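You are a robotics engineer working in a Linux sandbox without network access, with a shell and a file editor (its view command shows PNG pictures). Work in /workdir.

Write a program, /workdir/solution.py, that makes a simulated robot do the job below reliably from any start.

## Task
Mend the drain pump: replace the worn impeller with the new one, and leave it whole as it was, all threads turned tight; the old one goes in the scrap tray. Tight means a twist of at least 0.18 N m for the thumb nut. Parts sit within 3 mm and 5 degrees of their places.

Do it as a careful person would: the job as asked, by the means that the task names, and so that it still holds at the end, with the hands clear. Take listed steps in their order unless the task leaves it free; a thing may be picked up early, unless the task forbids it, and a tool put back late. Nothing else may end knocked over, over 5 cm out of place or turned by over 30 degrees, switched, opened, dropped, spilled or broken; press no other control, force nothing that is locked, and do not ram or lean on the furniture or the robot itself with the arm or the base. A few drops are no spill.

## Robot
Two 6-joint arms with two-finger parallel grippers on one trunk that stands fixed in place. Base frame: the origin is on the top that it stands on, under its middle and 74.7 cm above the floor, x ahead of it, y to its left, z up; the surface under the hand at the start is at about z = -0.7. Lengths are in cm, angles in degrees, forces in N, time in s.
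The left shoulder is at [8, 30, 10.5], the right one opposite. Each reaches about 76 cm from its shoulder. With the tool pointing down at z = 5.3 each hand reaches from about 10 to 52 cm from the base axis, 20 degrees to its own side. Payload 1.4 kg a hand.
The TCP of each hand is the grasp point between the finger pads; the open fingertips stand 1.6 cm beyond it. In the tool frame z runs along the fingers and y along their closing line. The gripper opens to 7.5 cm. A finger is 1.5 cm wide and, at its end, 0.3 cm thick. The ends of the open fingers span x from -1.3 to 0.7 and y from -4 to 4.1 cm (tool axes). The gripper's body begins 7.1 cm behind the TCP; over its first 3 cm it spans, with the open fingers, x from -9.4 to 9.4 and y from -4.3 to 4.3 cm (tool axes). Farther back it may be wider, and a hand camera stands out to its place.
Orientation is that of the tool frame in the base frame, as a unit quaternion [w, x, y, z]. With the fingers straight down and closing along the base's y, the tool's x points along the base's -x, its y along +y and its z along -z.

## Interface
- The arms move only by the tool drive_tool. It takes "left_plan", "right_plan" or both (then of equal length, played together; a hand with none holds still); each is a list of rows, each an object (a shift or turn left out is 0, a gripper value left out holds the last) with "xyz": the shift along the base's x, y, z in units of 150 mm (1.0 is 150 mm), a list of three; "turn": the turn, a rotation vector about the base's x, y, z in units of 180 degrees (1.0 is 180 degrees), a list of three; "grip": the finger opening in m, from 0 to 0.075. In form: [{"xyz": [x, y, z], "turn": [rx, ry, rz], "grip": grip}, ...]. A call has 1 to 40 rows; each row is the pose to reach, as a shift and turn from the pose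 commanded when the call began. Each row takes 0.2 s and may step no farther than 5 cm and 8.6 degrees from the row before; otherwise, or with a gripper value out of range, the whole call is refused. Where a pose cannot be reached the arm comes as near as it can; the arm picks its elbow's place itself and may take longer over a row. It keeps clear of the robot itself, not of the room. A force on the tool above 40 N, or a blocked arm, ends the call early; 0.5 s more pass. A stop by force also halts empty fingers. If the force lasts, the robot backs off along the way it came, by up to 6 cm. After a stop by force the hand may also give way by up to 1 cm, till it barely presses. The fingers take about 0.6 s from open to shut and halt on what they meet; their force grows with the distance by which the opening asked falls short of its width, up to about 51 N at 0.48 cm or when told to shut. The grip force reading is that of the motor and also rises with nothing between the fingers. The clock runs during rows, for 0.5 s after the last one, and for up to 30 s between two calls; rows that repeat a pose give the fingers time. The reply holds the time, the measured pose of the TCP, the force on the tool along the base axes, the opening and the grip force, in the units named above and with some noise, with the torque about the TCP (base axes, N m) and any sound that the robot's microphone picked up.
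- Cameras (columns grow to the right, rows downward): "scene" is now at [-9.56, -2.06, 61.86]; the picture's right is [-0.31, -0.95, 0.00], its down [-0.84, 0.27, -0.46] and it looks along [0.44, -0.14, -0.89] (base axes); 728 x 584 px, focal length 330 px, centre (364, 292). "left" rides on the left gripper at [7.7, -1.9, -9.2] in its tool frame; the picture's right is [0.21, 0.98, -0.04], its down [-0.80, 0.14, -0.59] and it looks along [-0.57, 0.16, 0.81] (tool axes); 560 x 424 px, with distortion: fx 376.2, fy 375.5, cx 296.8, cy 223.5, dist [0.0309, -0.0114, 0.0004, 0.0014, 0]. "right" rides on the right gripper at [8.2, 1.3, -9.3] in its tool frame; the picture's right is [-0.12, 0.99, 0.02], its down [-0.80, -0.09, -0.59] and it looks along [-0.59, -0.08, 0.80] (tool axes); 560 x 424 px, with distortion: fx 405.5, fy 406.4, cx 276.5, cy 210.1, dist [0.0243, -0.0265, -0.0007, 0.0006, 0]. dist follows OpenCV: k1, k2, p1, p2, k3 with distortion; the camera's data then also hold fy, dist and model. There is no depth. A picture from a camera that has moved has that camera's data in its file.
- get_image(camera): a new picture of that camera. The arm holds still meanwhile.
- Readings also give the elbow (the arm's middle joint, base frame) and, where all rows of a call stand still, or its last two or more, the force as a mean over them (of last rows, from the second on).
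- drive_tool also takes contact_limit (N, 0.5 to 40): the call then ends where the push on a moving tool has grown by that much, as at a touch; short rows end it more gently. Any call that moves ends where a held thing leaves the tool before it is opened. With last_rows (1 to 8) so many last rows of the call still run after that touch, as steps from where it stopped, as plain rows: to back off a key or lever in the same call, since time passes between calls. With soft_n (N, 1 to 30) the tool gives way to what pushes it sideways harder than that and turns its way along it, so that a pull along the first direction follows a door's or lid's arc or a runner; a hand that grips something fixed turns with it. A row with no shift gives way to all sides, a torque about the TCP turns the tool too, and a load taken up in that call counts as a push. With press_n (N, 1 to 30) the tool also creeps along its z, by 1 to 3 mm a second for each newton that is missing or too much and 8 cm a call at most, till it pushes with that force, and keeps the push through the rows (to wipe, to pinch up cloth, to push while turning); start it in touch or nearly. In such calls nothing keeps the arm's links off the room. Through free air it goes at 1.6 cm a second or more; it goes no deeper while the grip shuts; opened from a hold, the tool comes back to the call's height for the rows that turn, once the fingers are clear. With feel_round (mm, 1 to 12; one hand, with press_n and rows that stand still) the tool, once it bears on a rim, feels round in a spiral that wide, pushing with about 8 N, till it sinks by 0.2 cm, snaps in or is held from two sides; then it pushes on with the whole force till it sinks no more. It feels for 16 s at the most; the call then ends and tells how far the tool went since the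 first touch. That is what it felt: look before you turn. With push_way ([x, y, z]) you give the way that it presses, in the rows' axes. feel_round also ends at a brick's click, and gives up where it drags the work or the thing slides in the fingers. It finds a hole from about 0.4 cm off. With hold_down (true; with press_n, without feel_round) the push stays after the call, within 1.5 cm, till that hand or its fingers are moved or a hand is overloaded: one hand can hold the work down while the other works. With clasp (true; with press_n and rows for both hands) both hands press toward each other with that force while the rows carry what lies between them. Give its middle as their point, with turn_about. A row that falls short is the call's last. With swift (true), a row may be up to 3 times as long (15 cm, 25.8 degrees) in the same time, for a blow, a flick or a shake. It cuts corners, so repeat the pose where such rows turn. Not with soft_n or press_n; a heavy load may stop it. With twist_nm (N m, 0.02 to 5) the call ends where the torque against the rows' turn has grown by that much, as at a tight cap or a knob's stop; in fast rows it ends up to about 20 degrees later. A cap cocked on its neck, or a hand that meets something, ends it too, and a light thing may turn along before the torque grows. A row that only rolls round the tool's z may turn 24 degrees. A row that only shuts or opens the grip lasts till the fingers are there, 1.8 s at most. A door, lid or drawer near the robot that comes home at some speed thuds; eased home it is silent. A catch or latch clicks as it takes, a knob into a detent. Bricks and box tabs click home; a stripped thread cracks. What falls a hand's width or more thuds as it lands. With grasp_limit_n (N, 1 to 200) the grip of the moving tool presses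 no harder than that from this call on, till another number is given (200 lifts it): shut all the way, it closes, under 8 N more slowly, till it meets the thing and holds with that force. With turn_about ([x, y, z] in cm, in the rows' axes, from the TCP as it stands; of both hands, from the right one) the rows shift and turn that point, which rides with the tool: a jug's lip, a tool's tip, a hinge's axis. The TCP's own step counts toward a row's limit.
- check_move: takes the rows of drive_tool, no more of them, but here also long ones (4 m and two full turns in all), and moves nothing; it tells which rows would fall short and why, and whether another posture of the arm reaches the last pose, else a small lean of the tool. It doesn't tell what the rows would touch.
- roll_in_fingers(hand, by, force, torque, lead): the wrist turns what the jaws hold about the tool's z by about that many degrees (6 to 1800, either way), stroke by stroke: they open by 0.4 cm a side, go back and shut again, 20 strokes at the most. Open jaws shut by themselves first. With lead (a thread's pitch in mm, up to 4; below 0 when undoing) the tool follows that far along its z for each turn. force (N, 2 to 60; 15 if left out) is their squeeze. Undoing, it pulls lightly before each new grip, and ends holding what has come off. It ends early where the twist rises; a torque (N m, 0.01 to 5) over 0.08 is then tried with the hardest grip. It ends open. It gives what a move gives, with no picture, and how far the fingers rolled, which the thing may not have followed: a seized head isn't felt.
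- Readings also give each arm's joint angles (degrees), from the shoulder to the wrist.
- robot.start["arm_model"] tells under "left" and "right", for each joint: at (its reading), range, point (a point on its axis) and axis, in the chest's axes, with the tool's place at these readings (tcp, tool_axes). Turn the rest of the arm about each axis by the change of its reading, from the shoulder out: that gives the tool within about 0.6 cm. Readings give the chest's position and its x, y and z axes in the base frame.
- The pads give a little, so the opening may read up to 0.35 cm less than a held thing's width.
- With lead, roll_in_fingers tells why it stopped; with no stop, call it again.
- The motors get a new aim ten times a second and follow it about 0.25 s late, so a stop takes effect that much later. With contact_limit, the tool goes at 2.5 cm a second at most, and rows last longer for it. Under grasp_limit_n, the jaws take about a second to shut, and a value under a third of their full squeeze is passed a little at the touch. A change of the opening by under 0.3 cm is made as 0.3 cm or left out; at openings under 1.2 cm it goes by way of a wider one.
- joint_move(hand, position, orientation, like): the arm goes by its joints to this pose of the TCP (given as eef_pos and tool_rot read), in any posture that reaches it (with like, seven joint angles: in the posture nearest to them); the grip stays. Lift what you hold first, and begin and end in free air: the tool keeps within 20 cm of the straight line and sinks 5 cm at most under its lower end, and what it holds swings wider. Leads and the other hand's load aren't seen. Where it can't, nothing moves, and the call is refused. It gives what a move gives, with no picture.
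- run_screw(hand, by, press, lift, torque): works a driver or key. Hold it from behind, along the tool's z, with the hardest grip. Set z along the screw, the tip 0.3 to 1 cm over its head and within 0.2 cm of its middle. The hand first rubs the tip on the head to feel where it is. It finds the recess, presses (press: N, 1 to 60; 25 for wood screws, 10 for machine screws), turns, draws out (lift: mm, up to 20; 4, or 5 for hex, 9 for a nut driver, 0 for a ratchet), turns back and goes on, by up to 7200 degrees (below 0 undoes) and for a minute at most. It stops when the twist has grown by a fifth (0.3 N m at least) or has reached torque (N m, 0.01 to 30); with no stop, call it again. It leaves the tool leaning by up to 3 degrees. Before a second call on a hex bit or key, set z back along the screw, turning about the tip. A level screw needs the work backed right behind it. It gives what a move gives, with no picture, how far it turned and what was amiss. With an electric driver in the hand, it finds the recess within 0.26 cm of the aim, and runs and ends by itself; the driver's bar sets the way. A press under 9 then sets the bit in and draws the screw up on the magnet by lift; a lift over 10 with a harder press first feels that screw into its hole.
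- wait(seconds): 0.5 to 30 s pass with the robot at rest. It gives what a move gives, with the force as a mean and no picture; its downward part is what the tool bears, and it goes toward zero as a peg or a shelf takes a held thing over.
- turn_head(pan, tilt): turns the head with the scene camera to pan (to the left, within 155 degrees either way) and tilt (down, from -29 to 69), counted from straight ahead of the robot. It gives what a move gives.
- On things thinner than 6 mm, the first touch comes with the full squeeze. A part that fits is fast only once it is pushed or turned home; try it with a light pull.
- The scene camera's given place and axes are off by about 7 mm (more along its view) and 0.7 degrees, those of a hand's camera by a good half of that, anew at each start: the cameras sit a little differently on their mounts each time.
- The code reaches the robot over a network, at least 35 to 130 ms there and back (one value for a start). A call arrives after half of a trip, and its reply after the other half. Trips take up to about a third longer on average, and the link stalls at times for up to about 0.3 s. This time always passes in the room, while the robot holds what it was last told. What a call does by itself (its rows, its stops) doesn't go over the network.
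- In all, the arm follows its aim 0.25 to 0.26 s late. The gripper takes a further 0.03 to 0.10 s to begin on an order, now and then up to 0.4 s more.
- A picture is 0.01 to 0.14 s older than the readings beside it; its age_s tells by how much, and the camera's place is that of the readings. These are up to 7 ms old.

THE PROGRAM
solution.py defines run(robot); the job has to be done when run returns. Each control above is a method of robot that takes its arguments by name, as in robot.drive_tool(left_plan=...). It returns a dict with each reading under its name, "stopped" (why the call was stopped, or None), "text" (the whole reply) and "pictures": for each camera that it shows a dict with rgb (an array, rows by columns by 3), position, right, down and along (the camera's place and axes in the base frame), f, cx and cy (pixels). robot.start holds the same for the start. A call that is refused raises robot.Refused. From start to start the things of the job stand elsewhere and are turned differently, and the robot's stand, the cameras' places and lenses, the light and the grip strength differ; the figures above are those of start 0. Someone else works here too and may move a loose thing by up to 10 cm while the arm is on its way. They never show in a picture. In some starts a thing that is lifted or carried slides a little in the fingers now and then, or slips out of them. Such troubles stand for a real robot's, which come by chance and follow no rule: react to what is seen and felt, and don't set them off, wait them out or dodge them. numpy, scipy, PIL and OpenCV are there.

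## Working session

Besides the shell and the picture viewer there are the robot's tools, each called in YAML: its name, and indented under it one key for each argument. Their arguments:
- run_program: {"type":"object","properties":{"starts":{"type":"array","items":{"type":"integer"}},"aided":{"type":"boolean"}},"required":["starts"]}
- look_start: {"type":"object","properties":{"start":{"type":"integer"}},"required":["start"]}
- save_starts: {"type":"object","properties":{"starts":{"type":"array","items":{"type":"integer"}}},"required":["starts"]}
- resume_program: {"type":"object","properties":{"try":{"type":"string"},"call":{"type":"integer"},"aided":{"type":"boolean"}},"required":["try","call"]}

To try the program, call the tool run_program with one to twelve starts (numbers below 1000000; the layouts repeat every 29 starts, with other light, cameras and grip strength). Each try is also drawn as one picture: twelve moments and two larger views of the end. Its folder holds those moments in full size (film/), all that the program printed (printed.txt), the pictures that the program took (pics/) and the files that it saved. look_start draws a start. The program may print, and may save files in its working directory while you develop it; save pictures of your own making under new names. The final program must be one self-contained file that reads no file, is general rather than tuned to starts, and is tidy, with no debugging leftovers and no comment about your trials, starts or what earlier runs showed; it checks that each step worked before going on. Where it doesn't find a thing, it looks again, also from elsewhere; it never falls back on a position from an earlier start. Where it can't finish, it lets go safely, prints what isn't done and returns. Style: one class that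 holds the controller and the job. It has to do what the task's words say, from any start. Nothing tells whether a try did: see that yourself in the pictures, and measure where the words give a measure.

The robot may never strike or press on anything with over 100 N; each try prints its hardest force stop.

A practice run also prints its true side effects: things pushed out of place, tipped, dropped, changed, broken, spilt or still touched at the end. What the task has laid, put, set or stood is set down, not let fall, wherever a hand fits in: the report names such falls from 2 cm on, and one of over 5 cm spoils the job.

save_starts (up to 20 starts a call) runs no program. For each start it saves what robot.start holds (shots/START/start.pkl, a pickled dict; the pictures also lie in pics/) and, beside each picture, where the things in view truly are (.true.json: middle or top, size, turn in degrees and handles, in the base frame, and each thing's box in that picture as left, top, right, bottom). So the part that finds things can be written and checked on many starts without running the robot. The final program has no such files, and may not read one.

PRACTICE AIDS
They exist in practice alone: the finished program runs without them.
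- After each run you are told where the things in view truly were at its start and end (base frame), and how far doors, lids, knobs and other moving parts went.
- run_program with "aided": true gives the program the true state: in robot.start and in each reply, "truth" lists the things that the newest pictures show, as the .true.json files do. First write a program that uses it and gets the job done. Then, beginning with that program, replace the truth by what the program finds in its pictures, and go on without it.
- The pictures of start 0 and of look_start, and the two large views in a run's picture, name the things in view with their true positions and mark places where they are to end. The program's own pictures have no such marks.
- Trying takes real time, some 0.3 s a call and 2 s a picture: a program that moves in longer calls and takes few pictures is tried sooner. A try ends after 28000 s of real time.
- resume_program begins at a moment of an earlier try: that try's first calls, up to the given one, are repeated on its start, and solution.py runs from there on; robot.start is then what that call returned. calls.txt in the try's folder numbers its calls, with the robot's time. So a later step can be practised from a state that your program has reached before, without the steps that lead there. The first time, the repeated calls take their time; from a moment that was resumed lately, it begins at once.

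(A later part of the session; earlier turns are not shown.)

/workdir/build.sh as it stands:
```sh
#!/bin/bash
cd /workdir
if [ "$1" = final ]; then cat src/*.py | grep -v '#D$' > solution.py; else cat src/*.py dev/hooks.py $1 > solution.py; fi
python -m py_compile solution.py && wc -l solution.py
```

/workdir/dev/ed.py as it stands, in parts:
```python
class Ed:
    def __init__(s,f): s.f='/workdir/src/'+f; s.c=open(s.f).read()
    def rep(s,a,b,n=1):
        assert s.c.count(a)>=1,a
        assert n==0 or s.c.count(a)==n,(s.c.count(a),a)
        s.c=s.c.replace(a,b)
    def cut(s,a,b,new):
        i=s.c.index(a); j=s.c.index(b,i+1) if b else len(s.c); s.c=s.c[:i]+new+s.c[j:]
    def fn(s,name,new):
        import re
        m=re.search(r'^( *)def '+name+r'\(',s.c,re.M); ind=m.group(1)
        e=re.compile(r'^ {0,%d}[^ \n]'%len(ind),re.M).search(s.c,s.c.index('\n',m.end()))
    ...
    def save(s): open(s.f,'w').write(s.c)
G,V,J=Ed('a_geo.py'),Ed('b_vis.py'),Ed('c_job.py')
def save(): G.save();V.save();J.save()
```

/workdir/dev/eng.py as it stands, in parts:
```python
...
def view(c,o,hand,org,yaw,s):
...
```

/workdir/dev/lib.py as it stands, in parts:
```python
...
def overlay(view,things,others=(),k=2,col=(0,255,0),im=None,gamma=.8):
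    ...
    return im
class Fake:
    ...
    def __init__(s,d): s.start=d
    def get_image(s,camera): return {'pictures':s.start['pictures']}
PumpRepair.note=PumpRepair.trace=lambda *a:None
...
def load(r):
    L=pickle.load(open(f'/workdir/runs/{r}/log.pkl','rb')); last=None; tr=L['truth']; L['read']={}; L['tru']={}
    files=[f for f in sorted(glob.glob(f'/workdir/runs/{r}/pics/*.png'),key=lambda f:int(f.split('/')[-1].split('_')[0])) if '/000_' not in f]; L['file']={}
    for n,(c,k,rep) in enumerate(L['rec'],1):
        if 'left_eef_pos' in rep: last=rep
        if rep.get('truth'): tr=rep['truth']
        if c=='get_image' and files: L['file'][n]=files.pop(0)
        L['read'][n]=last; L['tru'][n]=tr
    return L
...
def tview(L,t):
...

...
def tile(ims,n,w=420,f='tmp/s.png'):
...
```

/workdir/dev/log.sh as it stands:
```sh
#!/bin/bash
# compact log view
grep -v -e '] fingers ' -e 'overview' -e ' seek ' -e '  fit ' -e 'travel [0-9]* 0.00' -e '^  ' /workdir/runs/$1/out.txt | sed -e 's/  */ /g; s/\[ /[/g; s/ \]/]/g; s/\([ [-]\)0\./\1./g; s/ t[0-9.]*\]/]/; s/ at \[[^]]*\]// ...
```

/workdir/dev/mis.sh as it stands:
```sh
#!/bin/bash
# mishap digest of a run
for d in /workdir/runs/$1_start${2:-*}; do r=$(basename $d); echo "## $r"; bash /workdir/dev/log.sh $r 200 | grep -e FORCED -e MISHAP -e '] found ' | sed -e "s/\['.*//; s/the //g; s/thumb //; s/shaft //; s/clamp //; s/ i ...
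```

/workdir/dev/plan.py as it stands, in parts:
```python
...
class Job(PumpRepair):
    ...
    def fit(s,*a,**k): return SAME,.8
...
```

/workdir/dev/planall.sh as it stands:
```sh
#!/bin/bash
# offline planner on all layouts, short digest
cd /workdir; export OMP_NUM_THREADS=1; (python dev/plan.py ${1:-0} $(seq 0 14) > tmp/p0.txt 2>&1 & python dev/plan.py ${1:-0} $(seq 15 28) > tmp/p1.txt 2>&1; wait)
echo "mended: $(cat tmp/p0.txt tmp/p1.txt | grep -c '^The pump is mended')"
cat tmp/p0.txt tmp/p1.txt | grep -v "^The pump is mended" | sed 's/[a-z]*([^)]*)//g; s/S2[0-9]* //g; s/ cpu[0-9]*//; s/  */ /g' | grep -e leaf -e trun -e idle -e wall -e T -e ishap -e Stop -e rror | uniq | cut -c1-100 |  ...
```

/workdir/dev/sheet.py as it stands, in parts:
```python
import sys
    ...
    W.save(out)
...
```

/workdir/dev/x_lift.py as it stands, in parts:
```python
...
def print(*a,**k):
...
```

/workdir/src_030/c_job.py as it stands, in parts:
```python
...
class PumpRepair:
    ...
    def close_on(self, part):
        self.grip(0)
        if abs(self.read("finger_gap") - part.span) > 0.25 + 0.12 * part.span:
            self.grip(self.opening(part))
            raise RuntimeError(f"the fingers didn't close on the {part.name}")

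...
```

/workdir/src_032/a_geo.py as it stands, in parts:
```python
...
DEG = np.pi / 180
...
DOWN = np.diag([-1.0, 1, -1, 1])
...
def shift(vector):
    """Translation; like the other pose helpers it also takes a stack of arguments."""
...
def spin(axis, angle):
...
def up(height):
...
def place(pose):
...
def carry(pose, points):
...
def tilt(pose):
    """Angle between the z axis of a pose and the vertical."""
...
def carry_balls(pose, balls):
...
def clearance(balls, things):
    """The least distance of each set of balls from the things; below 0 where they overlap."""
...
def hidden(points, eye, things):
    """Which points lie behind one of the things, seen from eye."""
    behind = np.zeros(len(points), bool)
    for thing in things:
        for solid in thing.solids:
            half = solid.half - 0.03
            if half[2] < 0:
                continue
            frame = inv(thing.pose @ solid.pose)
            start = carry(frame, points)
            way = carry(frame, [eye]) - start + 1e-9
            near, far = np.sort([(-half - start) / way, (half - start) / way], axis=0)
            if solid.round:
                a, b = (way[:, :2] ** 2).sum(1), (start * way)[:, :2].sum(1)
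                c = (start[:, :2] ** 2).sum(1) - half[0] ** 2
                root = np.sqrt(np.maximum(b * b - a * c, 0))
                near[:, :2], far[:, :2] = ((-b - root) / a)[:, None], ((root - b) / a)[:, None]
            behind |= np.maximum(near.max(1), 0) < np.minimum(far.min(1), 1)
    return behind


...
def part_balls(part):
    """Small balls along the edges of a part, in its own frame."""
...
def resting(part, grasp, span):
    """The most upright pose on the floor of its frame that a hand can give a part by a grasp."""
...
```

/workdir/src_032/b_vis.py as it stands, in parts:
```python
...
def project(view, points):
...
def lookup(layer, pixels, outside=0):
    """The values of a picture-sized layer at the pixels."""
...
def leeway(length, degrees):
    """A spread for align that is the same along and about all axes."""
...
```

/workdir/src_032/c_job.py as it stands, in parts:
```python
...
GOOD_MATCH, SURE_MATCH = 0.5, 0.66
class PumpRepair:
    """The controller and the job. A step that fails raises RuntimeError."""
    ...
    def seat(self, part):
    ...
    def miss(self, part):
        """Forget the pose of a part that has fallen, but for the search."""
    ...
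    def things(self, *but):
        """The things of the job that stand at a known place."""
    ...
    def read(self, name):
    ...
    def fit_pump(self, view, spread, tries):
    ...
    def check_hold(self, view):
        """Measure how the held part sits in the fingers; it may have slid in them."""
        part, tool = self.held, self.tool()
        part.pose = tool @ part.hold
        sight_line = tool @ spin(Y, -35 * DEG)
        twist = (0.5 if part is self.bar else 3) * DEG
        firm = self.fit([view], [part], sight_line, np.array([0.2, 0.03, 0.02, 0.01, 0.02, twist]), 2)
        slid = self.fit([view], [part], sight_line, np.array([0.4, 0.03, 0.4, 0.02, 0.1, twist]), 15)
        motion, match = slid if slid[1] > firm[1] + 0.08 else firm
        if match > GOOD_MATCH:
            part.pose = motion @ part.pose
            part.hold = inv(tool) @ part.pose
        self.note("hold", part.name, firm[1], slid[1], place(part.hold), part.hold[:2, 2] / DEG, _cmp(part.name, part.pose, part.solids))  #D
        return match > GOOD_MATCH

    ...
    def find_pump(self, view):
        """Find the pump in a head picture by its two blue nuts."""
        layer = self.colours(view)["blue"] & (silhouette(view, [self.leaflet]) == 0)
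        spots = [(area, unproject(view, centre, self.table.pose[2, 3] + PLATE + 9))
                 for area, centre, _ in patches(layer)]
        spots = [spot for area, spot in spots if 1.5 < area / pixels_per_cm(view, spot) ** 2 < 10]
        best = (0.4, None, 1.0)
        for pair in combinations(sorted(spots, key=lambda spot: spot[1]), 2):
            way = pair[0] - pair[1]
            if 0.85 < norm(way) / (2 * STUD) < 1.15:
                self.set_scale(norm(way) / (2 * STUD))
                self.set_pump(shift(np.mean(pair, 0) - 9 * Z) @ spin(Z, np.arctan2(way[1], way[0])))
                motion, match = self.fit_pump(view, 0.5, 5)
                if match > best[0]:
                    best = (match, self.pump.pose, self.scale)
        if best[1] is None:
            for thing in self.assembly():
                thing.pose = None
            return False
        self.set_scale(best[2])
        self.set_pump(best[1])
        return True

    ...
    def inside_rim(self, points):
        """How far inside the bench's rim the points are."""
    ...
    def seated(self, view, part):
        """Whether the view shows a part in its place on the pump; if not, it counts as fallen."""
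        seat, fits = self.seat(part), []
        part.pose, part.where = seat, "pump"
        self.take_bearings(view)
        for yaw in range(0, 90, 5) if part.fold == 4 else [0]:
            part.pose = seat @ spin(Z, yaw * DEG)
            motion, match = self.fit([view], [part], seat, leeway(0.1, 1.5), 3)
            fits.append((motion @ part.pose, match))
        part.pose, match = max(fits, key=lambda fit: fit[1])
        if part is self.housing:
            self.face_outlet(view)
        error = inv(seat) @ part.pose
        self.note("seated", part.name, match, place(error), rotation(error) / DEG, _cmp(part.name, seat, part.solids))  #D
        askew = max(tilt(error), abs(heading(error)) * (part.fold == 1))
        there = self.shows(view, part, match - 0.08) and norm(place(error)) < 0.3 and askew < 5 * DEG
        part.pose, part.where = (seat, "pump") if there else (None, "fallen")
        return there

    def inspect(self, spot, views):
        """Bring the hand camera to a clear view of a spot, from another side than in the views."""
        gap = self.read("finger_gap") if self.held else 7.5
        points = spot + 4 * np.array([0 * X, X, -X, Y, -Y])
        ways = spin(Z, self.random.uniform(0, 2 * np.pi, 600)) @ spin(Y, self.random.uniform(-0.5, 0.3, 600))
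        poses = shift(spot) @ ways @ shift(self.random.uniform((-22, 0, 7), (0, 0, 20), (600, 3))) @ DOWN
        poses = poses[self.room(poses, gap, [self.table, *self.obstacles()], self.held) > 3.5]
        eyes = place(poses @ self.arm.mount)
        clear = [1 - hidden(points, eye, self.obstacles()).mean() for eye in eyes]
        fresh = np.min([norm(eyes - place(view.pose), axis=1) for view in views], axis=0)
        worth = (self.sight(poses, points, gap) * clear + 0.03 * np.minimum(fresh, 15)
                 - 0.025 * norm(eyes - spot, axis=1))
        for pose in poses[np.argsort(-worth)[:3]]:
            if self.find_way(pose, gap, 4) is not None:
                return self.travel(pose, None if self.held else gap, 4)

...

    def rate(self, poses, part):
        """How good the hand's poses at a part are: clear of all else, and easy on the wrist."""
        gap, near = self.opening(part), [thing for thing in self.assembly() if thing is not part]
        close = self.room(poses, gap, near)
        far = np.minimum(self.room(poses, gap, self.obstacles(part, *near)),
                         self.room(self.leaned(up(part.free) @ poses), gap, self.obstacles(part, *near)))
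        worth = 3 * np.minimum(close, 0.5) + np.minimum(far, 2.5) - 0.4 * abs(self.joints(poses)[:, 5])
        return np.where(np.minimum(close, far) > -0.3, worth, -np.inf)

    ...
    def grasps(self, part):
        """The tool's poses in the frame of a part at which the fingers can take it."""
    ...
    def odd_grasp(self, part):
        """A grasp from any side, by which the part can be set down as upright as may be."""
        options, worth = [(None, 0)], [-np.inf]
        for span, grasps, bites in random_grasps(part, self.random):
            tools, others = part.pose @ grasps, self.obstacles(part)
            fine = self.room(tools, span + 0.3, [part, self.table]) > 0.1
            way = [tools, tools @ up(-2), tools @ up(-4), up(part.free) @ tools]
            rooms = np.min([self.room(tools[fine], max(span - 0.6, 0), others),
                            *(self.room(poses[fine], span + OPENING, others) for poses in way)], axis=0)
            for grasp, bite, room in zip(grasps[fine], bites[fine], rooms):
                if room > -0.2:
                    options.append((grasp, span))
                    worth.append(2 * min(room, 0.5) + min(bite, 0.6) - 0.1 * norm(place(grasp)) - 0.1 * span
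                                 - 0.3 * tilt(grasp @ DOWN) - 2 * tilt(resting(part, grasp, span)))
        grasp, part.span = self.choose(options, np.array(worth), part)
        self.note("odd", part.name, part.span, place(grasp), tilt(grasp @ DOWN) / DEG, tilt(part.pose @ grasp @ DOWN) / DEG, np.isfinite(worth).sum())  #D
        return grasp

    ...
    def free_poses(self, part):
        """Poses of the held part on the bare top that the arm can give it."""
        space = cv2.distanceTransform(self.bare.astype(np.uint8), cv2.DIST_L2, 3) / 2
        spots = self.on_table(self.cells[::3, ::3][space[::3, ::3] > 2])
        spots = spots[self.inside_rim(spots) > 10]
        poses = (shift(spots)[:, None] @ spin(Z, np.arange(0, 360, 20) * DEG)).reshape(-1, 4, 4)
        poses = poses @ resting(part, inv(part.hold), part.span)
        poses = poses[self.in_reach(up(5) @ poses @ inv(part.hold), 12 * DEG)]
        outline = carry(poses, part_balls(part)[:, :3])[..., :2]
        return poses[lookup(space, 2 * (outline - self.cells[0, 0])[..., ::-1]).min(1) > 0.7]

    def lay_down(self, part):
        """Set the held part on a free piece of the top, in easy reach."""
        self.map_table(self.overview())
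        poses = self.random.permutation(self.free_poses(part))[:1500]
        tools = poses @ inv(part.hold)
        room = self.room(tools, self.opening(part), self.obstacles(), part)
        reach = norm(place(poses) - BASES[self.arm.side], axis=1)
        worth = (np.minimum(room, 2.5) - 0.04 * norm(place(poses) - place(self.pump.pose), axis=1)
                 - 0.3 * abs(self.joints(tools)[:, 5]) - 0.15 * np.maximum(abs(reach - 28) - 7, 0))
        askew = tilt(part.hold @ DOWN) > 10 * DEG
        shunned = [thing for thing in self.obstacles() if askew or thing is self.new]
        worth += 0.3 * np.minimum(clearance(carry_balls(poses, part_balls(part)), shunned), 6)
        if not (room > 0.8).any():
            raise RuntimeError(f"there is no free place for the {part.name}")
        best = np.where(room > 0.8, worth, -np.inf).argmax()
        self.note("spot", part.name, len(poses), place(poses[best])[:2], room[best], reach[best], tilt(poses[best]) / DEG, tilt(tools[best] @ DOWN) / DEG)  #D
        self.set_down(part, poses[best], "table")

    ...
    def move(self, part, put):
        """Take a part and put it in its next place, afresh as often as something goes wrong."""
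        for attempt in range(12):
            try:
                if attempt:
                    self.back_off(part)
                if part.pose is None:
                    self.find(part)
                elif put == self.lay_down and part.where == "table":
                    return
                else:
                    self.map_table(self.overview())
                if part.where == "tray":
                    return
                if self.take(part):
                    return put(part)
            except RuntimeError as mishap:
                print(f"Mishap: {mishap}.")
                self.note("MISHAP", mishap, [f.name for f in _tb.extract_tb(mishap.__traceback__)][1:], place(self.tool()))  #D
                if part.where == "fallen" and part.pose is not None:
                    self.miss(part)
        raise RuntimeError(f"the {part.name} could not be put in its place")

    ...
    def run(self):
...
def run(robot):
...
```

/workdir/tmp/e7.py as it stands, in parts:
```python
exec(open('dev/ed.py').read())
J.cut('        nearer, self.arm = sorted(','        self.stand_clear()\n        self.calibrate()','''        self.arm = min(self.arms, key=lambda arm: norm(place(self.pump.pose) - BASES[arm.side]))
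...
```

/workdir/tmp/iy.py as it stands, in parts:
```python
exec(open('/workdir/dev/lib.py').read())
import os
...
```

View /workdir/runs/032_start212/film.png

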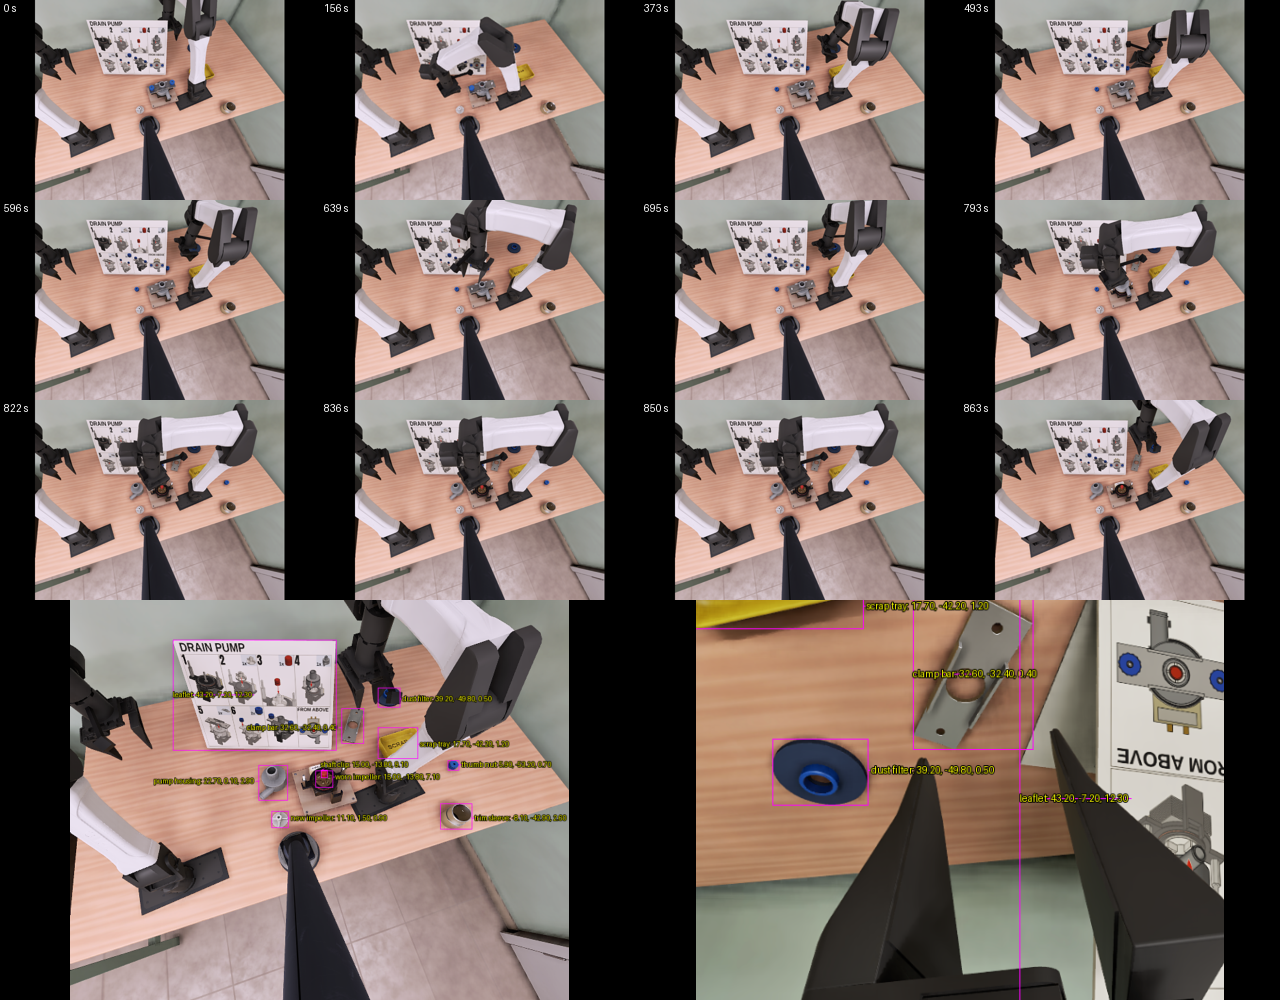

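```bash
cd /workdir && cat > tmp/pv.py <<'E'
exec(open('/workdir/dev/lib.py').read())
r=sys.argv[1]
calls=[l.split() for l in open(f'runs/{r}/calls.txt') if 'get_image' in l]
files=[f for f in sorted(glob.glob(f'runs/{r}/pics/*.png'),key=lambda f:int(f.split('/')[-1].split('_')[0])) if '/000_' not in f]
if sys.argv[2]=='list':
    print(' '.join(f"{i}:{c[1].split('.')[0]}{f[-9]}" for i,(c,f) in enumerate(zip(calls,files)) if float(sys.argv[3])<float(c[1])<float(sys.argv[4])))
else:
    ims=[]
    for i in map(int,sys.argv[2:]):
        im=cv2.imread(files[i])[...,::-1].copy(); cv2.putText(im,f'{i} {calls[i][1]}',(5,30),0,1,(255,0,255),2); ims.append(im); print(files[i])
    tile(ims,4,380)
E
python3 tmp/pv.py 032_start212 list 250 830
```

```text
23:253r 24:253s 25:263s 26:263r 27:271s 28:271r 29:278s 30:278r 31:282s 32:282r 33:286s 34:286r 35:286s 36:286r 37:293s 38:293r 39:299s 40:299r 41:306s 42:306r 43:319r 44:320s 45:320r 46:322r 47:325r 48:326s 49:326r 50:333s 51:333r 52:338s 53:338r 54:341s 55:341r 56:344s 57:344r 58:360r 59:360s 60:360r 61:368s 62:368r 63:373s 64:373r 65:377s 66:377r 67:396r 68:396s 69:396r 70:411s 71:411r 72:417s 73:417r 74:421s 75:421r 76:440r 77:440s 78:440r 79:455s 80:455r 81:460s 82:460r 83:464s 84:464r 85:465s 86:465r 87:485r 88:487s 89:487r 90:489r 91:491r 92:493s 93:493r 94:495r 95:495s 96:495r 97:507s 98:508r 99:514s 100:514r 101:518s 102:518r 103:534s 104:534r 105:554s 106:554r 107:575r 108:576s 109:576r 110:586s 111:586r 112:591s 113:591r 114:596s 115:596r 116:599s 117:599r 118:602s 119:602r 120:604s 121:604r 122:607s 123:607r 124:627r 125:630r 126:632s 127:632r 128:639s 129:639r 130:645s 131:645r 132:648s 133:648r 134:666r 135:666s 136:666r 137:676s 138:676r 139:680s 140:681r 141:683s 142:683r 143:687s 144:687r 145:694s 146:694r 147:711s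 148:711r 149:733r 150:736r 151:739r 152:740s 153:745r 154:752r 155:752s 156:760r 157:762r 158:766r 159:766s 160:774r 161:780r 162:781s 163:787r 164:789r 165:793r 166:793s 167:797r 168:803r 169:805s 170:805r 171:811s 172:811r 173:815s 174:815r 175:819r 176:821s 177:823r 178:825s 179:826r 180:828r
```

```bash
cd /workdir && python3 tmp/pv.py 032_start212 26 28 42 43 47 58 67 124 165 167 168 170 | tail -4
```

```text
runs/032_start212/pics/382_right.png
runs/032_start212/pics/385_right.png
runs/032_start212/pics/390_right.png
runs/032_start212/pics/394_right.png
```

View /workdir/tmp/s.png

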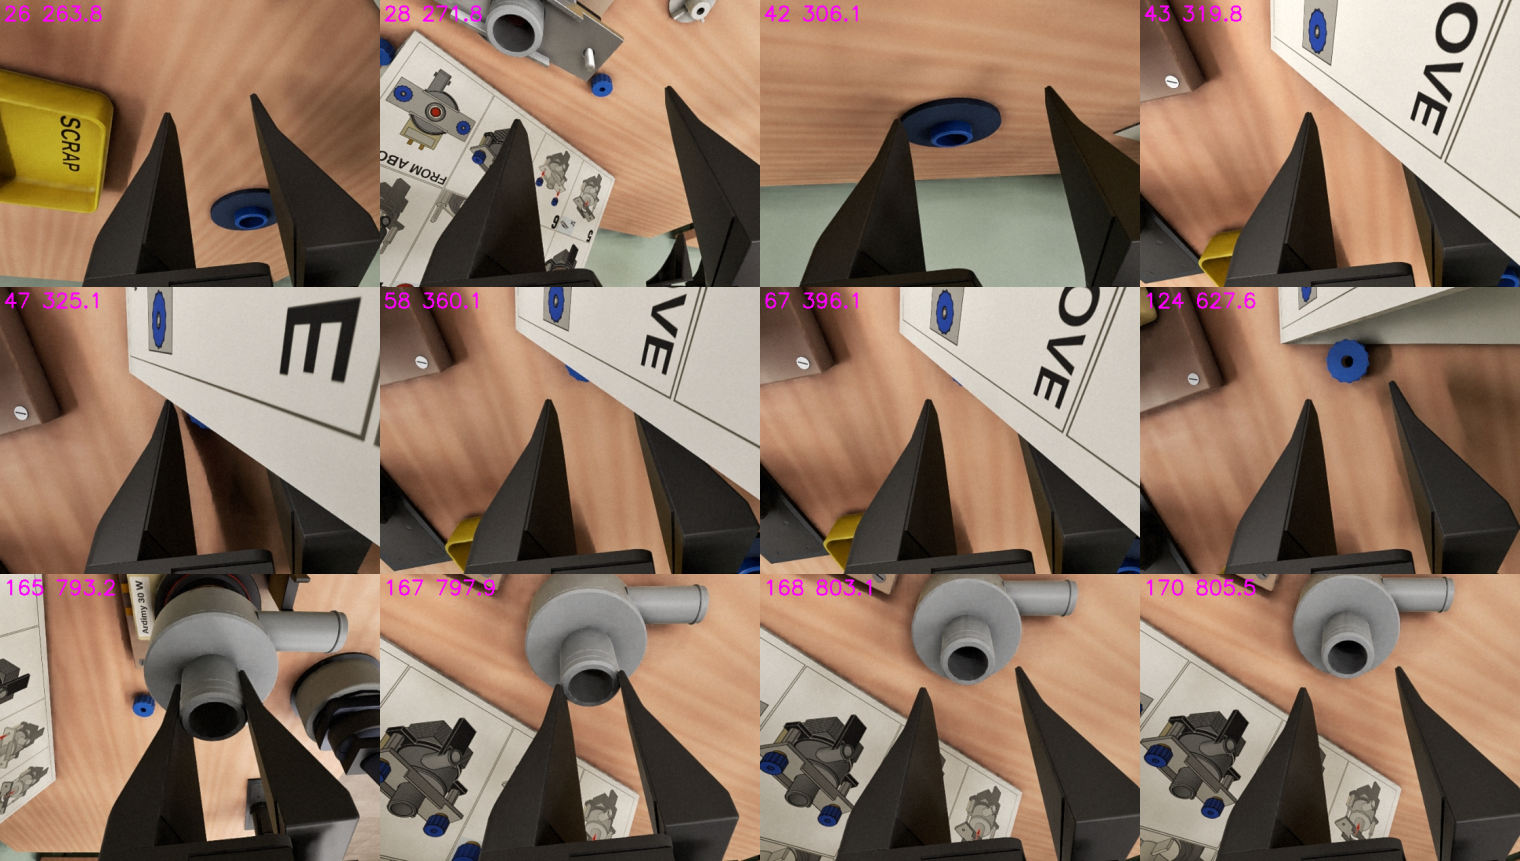

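```bash
cd /workdir && cat > tmp/sv.py <<'E'
exec(open('/workdir/dev/lib.py').read())
import os,re,collections,subprocess
D=collections.defaultdict(list)
for d in sorted(glob.glob('runs/03[01]_*')):
    r=os.path.basename(d); L=load(r)
    for l in subprocess.run(['bash','dev/log.sh',r,'200'],capture_output=True,text=True).stdout.splitlines():
        m=re.match(r'\[(\d+)\] seated ([a-z ]+) (-?[\d.]+) \[.*?\] \[.*?\] err \[(.*?)\]',l)
        if not m or float(m[3])<.45: continue
        e=norm([float(x if x not in ('.','-.') else 0) for x in m[4].split()])
        t=[t for t in L['tr'] if t['call']==int(m[1]) and t['things'][0][0]==m[2]][0]; v,th,ot=tview(L,t)
        s=1-lookup(v.mask,project(v,carry(th[0].pose,part_balls(th[0])[:,:3])),1).mean()
        D[m[2],e<1.3].append(round(s,2))
for k in sorted(D): print(k,len(D[k]),np.array(sorted(D[k]))[[0,len(D[k])//2,-1]])
E
OMP_NUM_THREADS=1 python3 tmp/sv.py
```

```text
('clamp bar', np.False_) 1 [0.15 0.15 0.15]
('clamp bar', np.True_) 29 [0.74 0.85 1.  ]
('housing', np.True_) 29 [0.58 1.   1.  ]
('new impeller', np.True_) 21 [1. 1. 1.]
('shaft clip', np.True_) 26 [1. 1. 1.]
('thumb nut', np.False_) 1 [0.08 0.08 0.08]
('thumb nut', np.True_) 51 [1. 1. 1.]
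('worn impeller', np.True_) 5 [1. 1. 1.]
```

```bash
cd /workdir && cat > tmp/e.py <<'E'
exec(open('dev/ed.py').read())
G.rep('''    """Which points lie behind one of the things, seen from eye."""''','''    """Which points lie behind one of the things, seen from one eye or from an eye for each."""''')
G.rep('way = carry(frame, [eye]) - start + 1e-9','way = carry(frame, np.atleast_2d(eye)) - start + 1e-9')
J.rep('''        seat, fits = self.seat(part), []
        part.pose, part.where = seat, "pump"
''','''        seat, fits = self.seat(part), []
        if lookup(view.mask, project(view, carry(seat, part_balls(part)[:, :3])), 1).mean() > 0.6:
            part.pose, part.where = None, "fallen"
            return False
        part.pose, part.where = seat, "pump"
''')
J.rep('''        gap = self.read("finger_gap")
        if abs(gap - part.span) > 0.25 + 0.12 * part.span:
            if gap < 0.5 and part.where == "pump":
                self.miss(part)
''','''        if abs(self.read("finger_gap") - part.span) > 0.25 + 0.12 * part.span:
''')
J.rep('''                if part.where == "fallen" and part.pose is not None:
                    self.miss(part)
''','''                in_doubt = ("fallen",) if part.name == "thumb nut" else ("fallen", "pump")
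                if part.where in in_doubt and part.pose is not None:
                    self.miss(part)
''')
J.rep('''        spots = spots[self.inside_rim(spots) > 10]
''','''        vacant = clearance(np.c_[spots, np.ones(len(spots))][:, None], self.things()) > 0
        spots = spots[vacant & (self.inside_rim(spots) > 10)]
''')
J.rep('''    def rate(self, poses, part):
''','''    def blind(self, poses):
        """How much of what lies between the fingers the leaflet hides as the hand nears the poses."""
        eyes = place(poses @ up(-4) @ self.arm.mount)
        return np.mean([hidden(place(poses @ shift(2 * way)), eyes, [self.leaflet]) for way in (X, Y, -Y)], 0)

    def rate(self, poses, part):
''')
J.rep('''        return np.where(np.minimum(close, far) > -0.3, worth, -np.inf)''','''        return np.where(np.minimum(close, far) > -0.3, worth - 6 * self.blind(poses), -np.inf)''')
J.rep('''            for grasp, bite, room in zip(grasps[fine], bites[fine], rooms):
                if room > -0.2:
                    options.append((grasp, span))
                    worth.append(2 * min(room, 0.5) + min(bite, 0.6) - 0.1 * norm(place(grasp)) - 0.1 * span
                                 - 0.3 * tilt(grasp @ DOWN) - 2 * tilt(resting(part, grasp, span)))
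''','''            merits = 2 * np.minimum(rooms, 0.5) + np.minimum(bites[fine], 0.6) - 6 * self.blind(tools[fine])
            for grasp, merit in zip(grasps[fine][rooms > -0.2], merits[rooms > -0.2]):
                options.append((grasp, span))
                worth.append(merit - 0.1 * (norm(place(grasp)) + span) - 0.3 * tilt(grasp @ DOWN)
                             - 2 * tilt(resting(part, grasp, span)))
''')
J.rep('''        worth += 0.3 * np.minimum(clearance(carry_balls(poses, part_balls(part)), shunned), 6)
''','''        worth += 0.3 * np.minimum(clearance(carry_balls(poses, part_balls(part)), shunned), 6)
        worth -= 6 * self.blind(tools)
''')
J.rep('''                motion, match = self.fit_pump(view, 0.5, 5)
''','''                _, match = self.fit_pump(view, 0.5, 5)
''')
save()
E
python3 tmp/e.py; bash dev/planall.sh; cat dev/x_slip.py
```

```text
mended: 0
Traceback :
AttributeError: 'types.SimpleNamespace' object has no attribute 'mask'
Traceback :
AttributeError: 'types.SimpleNamespace' object has no attribute 'mask'


# practice only: let the held part slip at random moments
import sys as _sys
SLIP_P=0.008; SLIP_MAX=2; SLIP_ONLY=None; SLIP_SEED=2
_drive=PumpRepair.drive; _S=Record(n=0,rng=None,parts=[])
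def _d(self,poses,gap=None,**o):
    caller=_sys._getframe(1).f_code.co_name; c2=_sys._getframe(2).f_code.co_name
    if self.held and _S.n<SLIP_MAX and not any(p is self.held for p in _S.parts) and (caller=='travel' or (caller=='rise' and c2=='take')) and (not SLIP_ONLY or self.held.name in SLIP_ONLY):
        if _S.rng is None: _S.rng=np.random.default_rng(SLIP_SEED+int(abs(self.pump.pose[0,3])*1e5))
        hit=np.flatnonzero(_S.rng.random(len(poses))<SLIP_P*(0.4 if caller=='rise' else 1))
        if len(hit):
            _S.n+=1; _S.parts.append(self.held); _drive(self,poses[:hit[0]+1],gap,**o); part,self.held=self.held,None
            self.note('FORCED',part.name,caller,carry(inv(self.pump.pose),[place(self.tool()@part.hold)])[0])
            k=hit[0]+1; _drive(self,[*poses[k:k+1],*poses[k-1:][:2][-1:]],self.read('finger_gap')+.5)
            self.held=part; return _drive(self,[self.aim()]*2,0)
    return _drive(self,poses,gap,**o)
PumpRepair.drive=_d
_print=print
def print(*a,**k):
    if 'file' in k or not str(a[0]).startswith('Mishap'): _print(*((str(a[0])[:90],) if 'file' not in k else a),**k)
```

```bash
cd /workdir && cat dev/plan.py | cut -c1-220
```

```text
# offline planning test: perfect arm, truth in place of vision
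exec(open('/workdir/dev/lib.py').read())
import traceback
_cmp=lambda *a:''
ARM_ERRORS[0]=0
class Sim(Fake):
    def __init__(s,d): s.start=d; s.r={k:v for k,v in d.items() if k!='pictures'}; s.least={}; s.rows=0; s.turn=0
    def drive_tool(s,**k):
        side='left' if 'left_plan' in k else 'right'; p0=rpose(s.r,side); P=[p0]; j=s.job
        for row in k[side+'_plan']:
            P.append(shift(np.array(row['xyz'])*15)@turn(np.array(row['turn'])*np.pi,place(p0))@p0)
            f=3 if k.get('swift') else 1
            if norm(place(P[-1])-place(P[-2]))>5*f or norm(rotation(P[-1]@inv(P[-2])))>8.6*DEG*f: raise s.Refused('row step')
            if 'grip' in row: s.r[side+'_finger_gap']=row['grip']*100 or s.width
        s.rows+=len(P)+1.5
        for t in [j.leaflet,j.trunk,j.walls,j.obstacles()[-1]]:
            n=getattr(t,'name','idle')[:4]; s.least[n]=round(float(min(s.least.get(n,9),clearance(np.concatenate([carry_balls(np.array(P),hand_balls(s.r[side+'_finger_gap'])),arm_balls(link_poses(side,joint_angles(side,n
        s.r[side+'_finger_force']=50; s.r[side+'_eef_pos']=place(P[-1]).copy(); s.r[side+'_tool_rot']=np.roll(Rotation.from_matrix(P[-1][:3,:3]).as_quat(),1)
        s.turn=s.turn+1 if 'twist_nm' in k else s.turn
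        return dict(s.r,text='heard: snap',stopped='the torque grew' if 'twist_nm' in k and s.turn%9==0 else None)
class Job(PumpRepair):
    def note(s,*a):
        if a[0]=='travel' and (a[2]<0 or a[1]>40) : s.out.append('T%d/%.1f'%a[1:3])
        if a[0]=='stroke': s.out.append('S%d'%a[1])
        if a[0]=='spot': s.out.append('%s(%.1f r%d)'%(a[1].split()[-1][:3],a[4],a[5]))
        if a[0].startswith('==='): s.step=a[1:]
    def tp(s,n):
        t=s.T[n]; return shift((*t['centre'][:2],s.z))@spin(Z,t['yaw']*DEG)
    def fit_fingers(s,view):
        if not hasattr(s.arm,'view'): s.arm.view=view
    def overview(s):
        if not hasattr(s,'ov'): s.ov=PumpRepair.overview(s)
        return s.ov
    def look(s):
        if s.held: s.held.pose=s.tool()@s.held.hold
        return Record(pose=s.tool()@s.arm.mount,camera=s.arm.side)
    def fit(s,*a,**k): return SAME,.8
    def find_pump(s,v):
        s.z=s.T['new impeller']['foot_top_z'][0]; s.set_scale(s.T['clamp bar']['size'][0]/13); s.set_pump(up(PLATE)@s.tp('clamp bar')); return True
    def seek(s,v,t):
        t.pose=s.tp(t.name)
        if s.moved and t is (s.new if s.moved>0 else s.tray):
            rng=np.random.default_rng(abs(s.moved)*100+s.no)
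            for i in range(99):
                p=shift(10*carry(spin(Z,rng.uniform(0,7)),[X])[0])@t.pose
                if clearance(carry_balls(p[None],part_balls(t)),s.obstacles(t))[0]>1.5 and s.inside_rim([place(p)])>5: t.pose=p; s.out.append(str(place(p)[:2].round())); break
        return True
    def map_table(s,v):
        s.strangers=[Record(solids=[drum(r,(0,6))],pose=s.tp(n),margin=0) for n,r in (('trim sleeve',3.5),('dust filter',4.5)) if n in s.T]
        p=s.on_table(s.cells).reshape(-1,3)
        s.bare=~hidden(p,place(v.pose),[s.leaflet,s.pump,s.tray,s.new,s.trunk,s.feet,*s.strangers]).reshape(s.bare.shape)
    def close_on(s,p,*a): s.robot.width=p.width*s.scale; PumpRepair.close_on(s,p,*a)
    def touch_down(s,*a): pass
    def shows(s,*a): return 1
    def face_outlet(s,*a): pass
    def follow(s,t): return 0
    def tighten(s,*a): return True
if __name__=='__main__':
    moved=int(sys.argv[1])
    for n in map(int,sys.argv[2:]) if sys.argv[2:] else range(29):
        d,T=shot(n); r=Sim(d); j=r.job=Job(r); j.T,j.out,j.step,j.moved,j.no=T,[],'',moved,n; t0=time.time()
        try: j.run()
        except RuntimeError as e: j.out.append(f'FAIL {j.step} {e} @{[f.name for f in traceback.extract_tb(e.__traceback__)][2:]}')
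        print(n,j.arm.side[0],'%ds'%(r.rows*.2),'cpu%d'%(time.time()-t0),' '.join(f'{k}{v}' for k,v in r.least.items() if v<2),'|',*j.out,flush=True)
```

```bash
cd /workdir && sed -i 's/return Record(pose=s.tool()@s.arm.mount,camera=s.arm.side)/return Record(**{**vars(s.arm.view),"pose":s.tool()@s.arm.mount,"camera":s.arm.side})/' dev/plan.py && cat > tmp/sl.py <<'E'
exec(open('/workdir/dev/lib.py').read())
L=load('033_start212')
t=[t for t in L['tr'] if t['things'][0][0]=='housing'][0]
v,th,ot=tview(L,t); j=PumpRepair.__new__(PumpRepair); j.random=np.random.default_rng(0); j.things=lambda *a:[]; j.leaflet=j.bar=None
p=j.held=th[0]; j.tool=lambda:t['tool']; H=inv(t['tool'])@p.pose
PumpRepair.note=lambda s,*a:print(*[np.round(x,2) if not isinstance(x,str) else x for x in a])
def pic(n): v.image=cv2.GaussianBlur(cv2.imread(f'runs/032_start212/pics/{n}_right.png')[...,::-1].astype(np.float32),(0,0),.6); return v
best=[]
for y in range(0,360,15):
    p.pose=t['tool']@H@spin(Z,y*DEG); m,q=j.fit([pic(382)],[p],p.pose,leeway(.1,2),2); best.append((q,inv(t['tool'])@m@p.pose))
H=max(best,key=lambda b:b[0])[1]; ims=[]
for n in (382,385,385,385):
    p.hold=H; j.check_hold(pic(n)); ims.append(overlay(v,[p]))
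p.pose=t['tool']@H; m,q=j.fit([v],[p],t['tool'],np.array([1,.05,1,.02,.15,.05]),100); p.pose=m@p.pose; print(q,place(inv(t['tool'])@p.pose),(inv(t['tool'])@p.pose)[:2,2]/DEG); ims.append(overlay(v,[p]))
tile([ims[0],ims[1],ims[-1]],3,500)
E
OMP_NUM_THREADS=1 python3 tmp/sl.py; for d in runs/02[3578]_*; do bash dev/log.sh $(basename $d) 200 | grep '] hold' | awk -v r=$(basename $d) '{n=NF; s=$0; sub(/.*hold [a-z ]*/,"",s); split(s,a," "); if (a[2]-a[1]>0.08 || a[2]<0.55) print r, $0}' | cut -c1-150; done | head -30
```

```text
hold housing 0.78 0.81 [-0.18 -0.03  5.56] [0.26 0.31] 
hold housing 0.22 0.29 [-0.21 -0.02  5.59] [2.13 0.76] 
hold housing 0.22 0.37 [-0.21 -0.02  5.59] [2.13 0.76] 
hold housing 0.22 0.23 [-0.21 -0.02  5.59] [2.13 0.76] 
0.8253167133306748 [ 0.37 -0.22  7.92] [-3.66  1.76]
023_start12 [62] hold thumb nut .56 .76 [-.45 -.01 2.21] [-2.16 .3]
023_start12 [111] hold thumb nut .50 .75 [-.37 -.01 2.25] [-2.72 -.07]
023_start12 [193] hold new impeller .72 .80 [-.08 .01 2.91] [.08 -.52]
023_start19 [59] hold thumb nut .56 .84 [-.24 -.02 2.3] [-3.61 .4]
023_start20 [59] hold thumb nut .65 .75 [-.37 .01 2.24] [-1.39 .18]
023_start21 [54] hold thumb nut .63 .87 [-.2 -. 2.42] [-2.91 .03]
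023_start21 [103] hold thumb nut .77 .90 [-.16 .01 2.38] [-2.04 -.3]
023_start21 [185] hold new impeller .66 .76 [.05 .03 3.21] [-.13 -.61]
023_start22 [55] hold thumb nut .52 .76 [-.36 -.01 2.31] [-3.22 .16]
023_start22 [120] hold clamp bar .72 .87 [-.24 .03 2.15] [.01 -.45]
023_start23 [54] hold thumb nut .53 .75 [-.34 -.02 2.31] [-2.62 -.08]
023_start23 [100] hold thumb nut .73 .81 [-.07 -.02 2.28] [-2.93 -.08]
023_start25 [65] hold thumb nut .48 .67 [-.4 -.05 2.2] [-3.16 1.23]
023_start26 [58] hold thumb nut .76 .88 [-.29 -.01 2.27] [-1.2 .89]
023_start26 [104] hold thumb nut .71 .84 [-.31 .01 2.23] [-1.52 .29]
023_start27 [58] hold thumb nut .64 .83 [-.38 . 2.45] [-.77 .41]
023_start27 [108] hold thumb nut .71 .87 [-.41 .01 2.36] [-.3 .1]
023_start34 [64] hold thumb nut .66 .81 [-.26 -.02 2.23] [-3.12 -.25]
023_start39 [54] hold thumb nut .56 .74 [-.07 -. 2.33] [-7.19 -.59]
023_start39 [100] hold thumb nut .63 .81 [-.27 -.02 2.28] [-2.63 .26]
023_start39 [103] hold thumb nut .69 .84 [-.43 -.02 2.37] [4.31 -.43]
023_start39 [149] hold shaft clip .82 .92 [-.42 -.01 2.1] [-.13 -.32]
023_start39 [181] hold new impeller .63 .73 [.06 .02 3.1] [-.08 -.09]
023_start45 [60] hold thumb nut .60 .79 [-.3 -.03 2.31] [-3.27 .3]
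023_start45 [161] hold shaft clip .89 .98 [-.31 -.02 2.03] [.23 .19]
025_start1 [54] hold thumb nut .40 .72 [-.56 -.01 2.38] [-3.9 .13] err [-.34 .71 .22] yaw 158.5/150.0 tilt 4.4/1
025_start1 [103] hold thumb nut .49 .75 [-.28 -.02 2.5] [-2.96 -.1] err [-.48 .71 .14] yaw 174.0/-83.0 tilt 2.9/1
025_start1 [191] hold new impeller .73 .81 [-. .02 3.06] [-.78 -.32] err [-.26 .67 .39] yaw -177.9/97.0 tilt .3/1
025_start18 [57] hold thumb nut .63 .86 [-.31 .02 2.18] [-4.1 -.84] err [-.15 -.02 -.03] yaw 56.0/-21.0 tilt 4.8/2
025_start18 [103] hold thumb nut .64 .84 [-.33 . 2.29] [-1.02 .14] err [-.04 .23 -.1] yaw 77.1/-21.0 tilt 3.3/2
```

View /workdir/tmp/s.png

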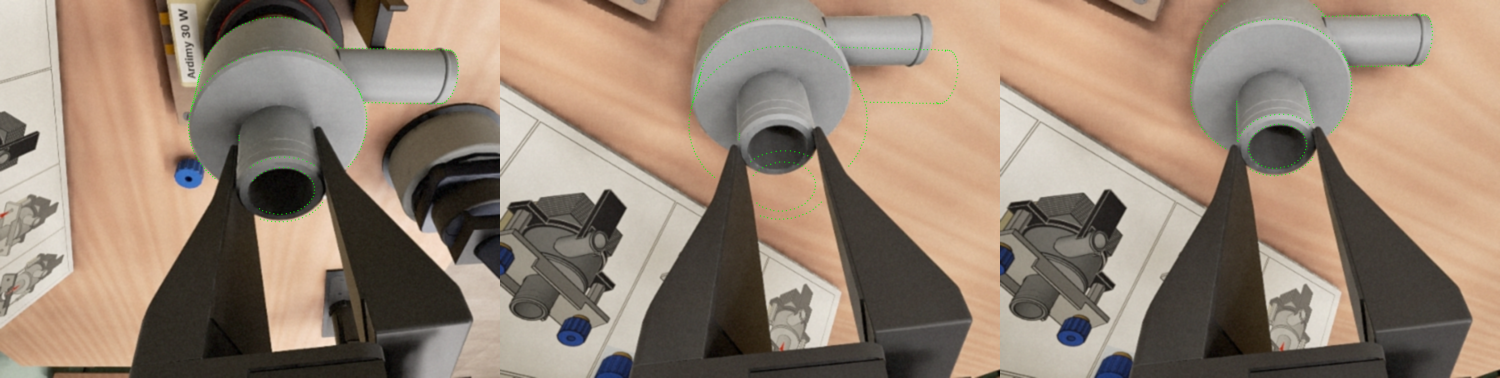

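```bash
cd /workdir && cat > tmp/e.py <<'E'
exec(open('dev/ed.py').read())
J.rep('''        motion, match = slid if slid[1] > firm[1] + 0.08 else firm
''','''        motion, match = slid if slid[1] > firm[1] + 0.08 else firm
        if match < GOOD_MATCH:
            far = self.fit([view], [part], tool, np.array([1, 0.05, 1, 0.02, 0.15, twist]), 150)
            motion, match = far if far[1] > GOOD_MATCH + 0.12 else firm
''')
save()
E
grep -c 'far = self.fit' src/c_job.py; grep -q 'far = self.fit' src/c_job.py || python3 tmp/e.py; time OMP_NUM_THREADS=1 python3 tmp/sl.py; bash dev/planall.sh
```

```text
0
hold housing 0.78 0.81 [-0.18 -0.03  5.56] [0.26 0.31] 
hold housing 0.22 0.29 [ 0.37 -0.22  7.92] [-3.66  1.77] 
hold housing 0.22 0.25 [ 0.37 -0.22  7.92] [-3.66  1.76] 
hold housing 0.22 0.24 [ 0.37 -0.22  7.92] [-3.67  1.77] 
0.8252129876859902 [ 0.37 -0.22  7.92] [-3.65  1.76]
mended: 29
2 r 586s leaf1.2 trun1.6 | 
8 r 571s leaf1.3 trun0.7 | 
9 r 565s leaf-0.5 | 
14 l 573s leaf1.2 | 
16 r 537s leaf1.0 | 
26 l 540s leaf1.4 | 
real	0m4.688s
user	0m3.841s
sys	0m0.234s
```

```bash
cd /workdir && bash build.sh && rm -rf src_034 && cp -r src src_034
```

```text
1818 solution.py
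```

run_program:
  starts: [215,216,217,218,219,220,221,222,223,224,225,226]
  aided: true

```text
start 215: the simulator could not run this start; take another

start 216: the simulator could not run this start; take another

start 217: the simulator could not run this start; take another

start 218: the simulator could not run this start; take another

start 219: the simulator could not run this start; take another

start 220: the simulator could not run this start; take another

start 221: the simulator could not run this start; take another

start 222: the simulator could not run this start; take another

start 223: the simulator could not run this start; take another

start 224: the simulator could not run this start; take another

start 225: the simulator could not run this start; take another

start 226: the simulator could not run this start; take another
```

```bash
cd /workdir; df -h /workdir /tmp | cat; du -sh runs shots tmp pics 2>/dev/null; ls -d runs/034* 2>/dev/null | head -3; ls runs/034_start215 2>/dev/null; free -m; python3 -c "import solution; print('imports')"
```

```text
Filesystem      Size  Used Avail Use% Mounted on
/dev/vda        252G   11G   71G  13% /
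/dev/vda        252G   11G   71G  13% /
8.9G	runs
152M	shots
101M	tmp
4.0K	pics
runs/034_start215
runs/034_start216
runs/034_start217
out.txt
pics
printed.txt
solution.py
               total        used        free      shared  buff/cache   available
Mem:            3984         406        3186          13         664        3578
Swap:              0           0           0
imports
```

```bash
cd /workdir && for d in runs/034_*; do echo $d $(ls $d/pics | wc -l) $(wc -l < $d/out.txt) $(tail -1 $d/out.txt | cut -c1-60) $(head -c 200 $d/printed.txt); done
```

```text
runs/034_start215 182 534 [320 t513.3] run 2.00 False 0.02
runs/034_start216 180 518 [297 t472.3] travel 4 0.00
runs/034_start217 160 474 [266 t452.8] fit pump left 0.77 224 d [-0.04 -0.05 -0.03]
runs/034_start218 144 435 [325 t487.9] travel 0 0.00
runs/034_start219 166 474 [280 t451.2] follow clamp bar 0.85 [-0.04 0.04 0.03] at [2
runs/034_start220 176 510 [300 t460.8] ease thumb nut 0.15 0.12 [0.09 0. 0.42] [0.7,
runs/034_start221 178 516 [312 t475.4] ease thumb nut 0.15 0.12 [0.09 0.02 0.48] [-0.6
runs/034_start222 172 497 [288 t473.1] ease clamp bar 0.75 0.12 [-0.06 -0.03 0.63] [- Mishap: the clamp bar slipped out of the fingers.
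runs/034_start223 184 546 [313 t496.9] run 0.70 False 0.05
runs/034_start224 168 511 [275 t470.7] travel 2 0.00
runs/034_start225 176 510 [298 t493.6] fit pump right 0.57 478 d [0.02 0.03 0.03] [ Mishap: the clamp bar doesn't sit in its place.
runs/034_start226 182 529 [328 t534.6] run 2.71 False 0.04
```

```bash
cd /workdir && bash dev/log.sh 034_start225 150 | tail -22 | cut -c1-150; bash dev/mis.sh 034 222
```

```text
[259] ease housing .61 .12 [.04 .04 .54] [-.5, -.6, -.4]
[260] ease housing -.19 .12 [.04 .02 -.08] [-1.7, .4, 3.2]
[261] ease housing -.50 .12 [.03 .03 -.08] [.3, .0, 4.9]
[264] outlet 26.97 -2.85 0
[264] seated housing .73 [.02 .02 .] [.24 -.35 -.05] err [.16 .26 .23] yaw -95.5/-95.0 tilt .0/0
[264] === STEP clamp bar mount
[267] follow clamp bar .66 [.07 -.03 -.07] err [.55 -.13 .23] yaw 120.3/121.0 tilt .4/0
[270] follow clamp bar .70 [-.14 -.04 .04] err [.41 -.17 .27] yaw 120.3/121.0 tilt .6/0
[273] hold clamp bar .70 .71 [-.12 .04 1.94] [.11 -.58] err [.42 -.02 .29] yaw 120.2/121.0 tilt 1.5/1
[275] hold clamp bar .77 .77 [-.13 .03 1.92] [-.26 -.46] err [-.02 .21 .37] yaw -95.8/-95.0 tilt .8/0
[279] hold clamp bar .75 .75 [-.11 .03 1.93] [-.04 -.56] err [.07 .19 .35] yaw -95.5/-95.0 tilt .3/1
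[279] line up clamp bar [-.02 .03 -.18] [-.2 -.14 -.15]
[280] ease clamp bar 2.42 .12 [.01 -.05 2.31] [-.3, -.7, -1.0]
[281] ease clamp bar 1.62 .12 [-.08 -.01 1.44] [.9, .1, -1.8]
[282] ease clamp bar .82 .12 [-.05 -.09 .7] [.4, 1.1, -.5]
[283] ease clamp bar .02 .12 [-.01 -.01 .09] [.1, 2.7, 2.4]
[284] ease clamp bar -.50 .12 [.03 -.01 .06] [1.3, .9, 5.7]
[287] seated clamp bar .81 [.19 -.04 .3] [-1.41 -1.1 .76] err [.18 .2 .25] yaw -95.5/-94.0 tilt .0/0
[287] MISHAP the clamp bar doesn't sit in its place ['mount'] [18.2 -17.29 14.07]
[291] seated clamp bar .82 [.19 -.06 .35] [-2.09 -1.29 .81] err [.18 .2 .25] yaw -95.5/-94.0 tilt .0/0
[291] inspect clamp bar [17.87 -15.06 13.02] .58 1
[294] seated clamp bar .76 [.01 -.01 -.04] [1.02 -.12 .86] err [.18 .2 .25] yaw -95.5/-94.0 tilt .0/0
## 034_start222
```

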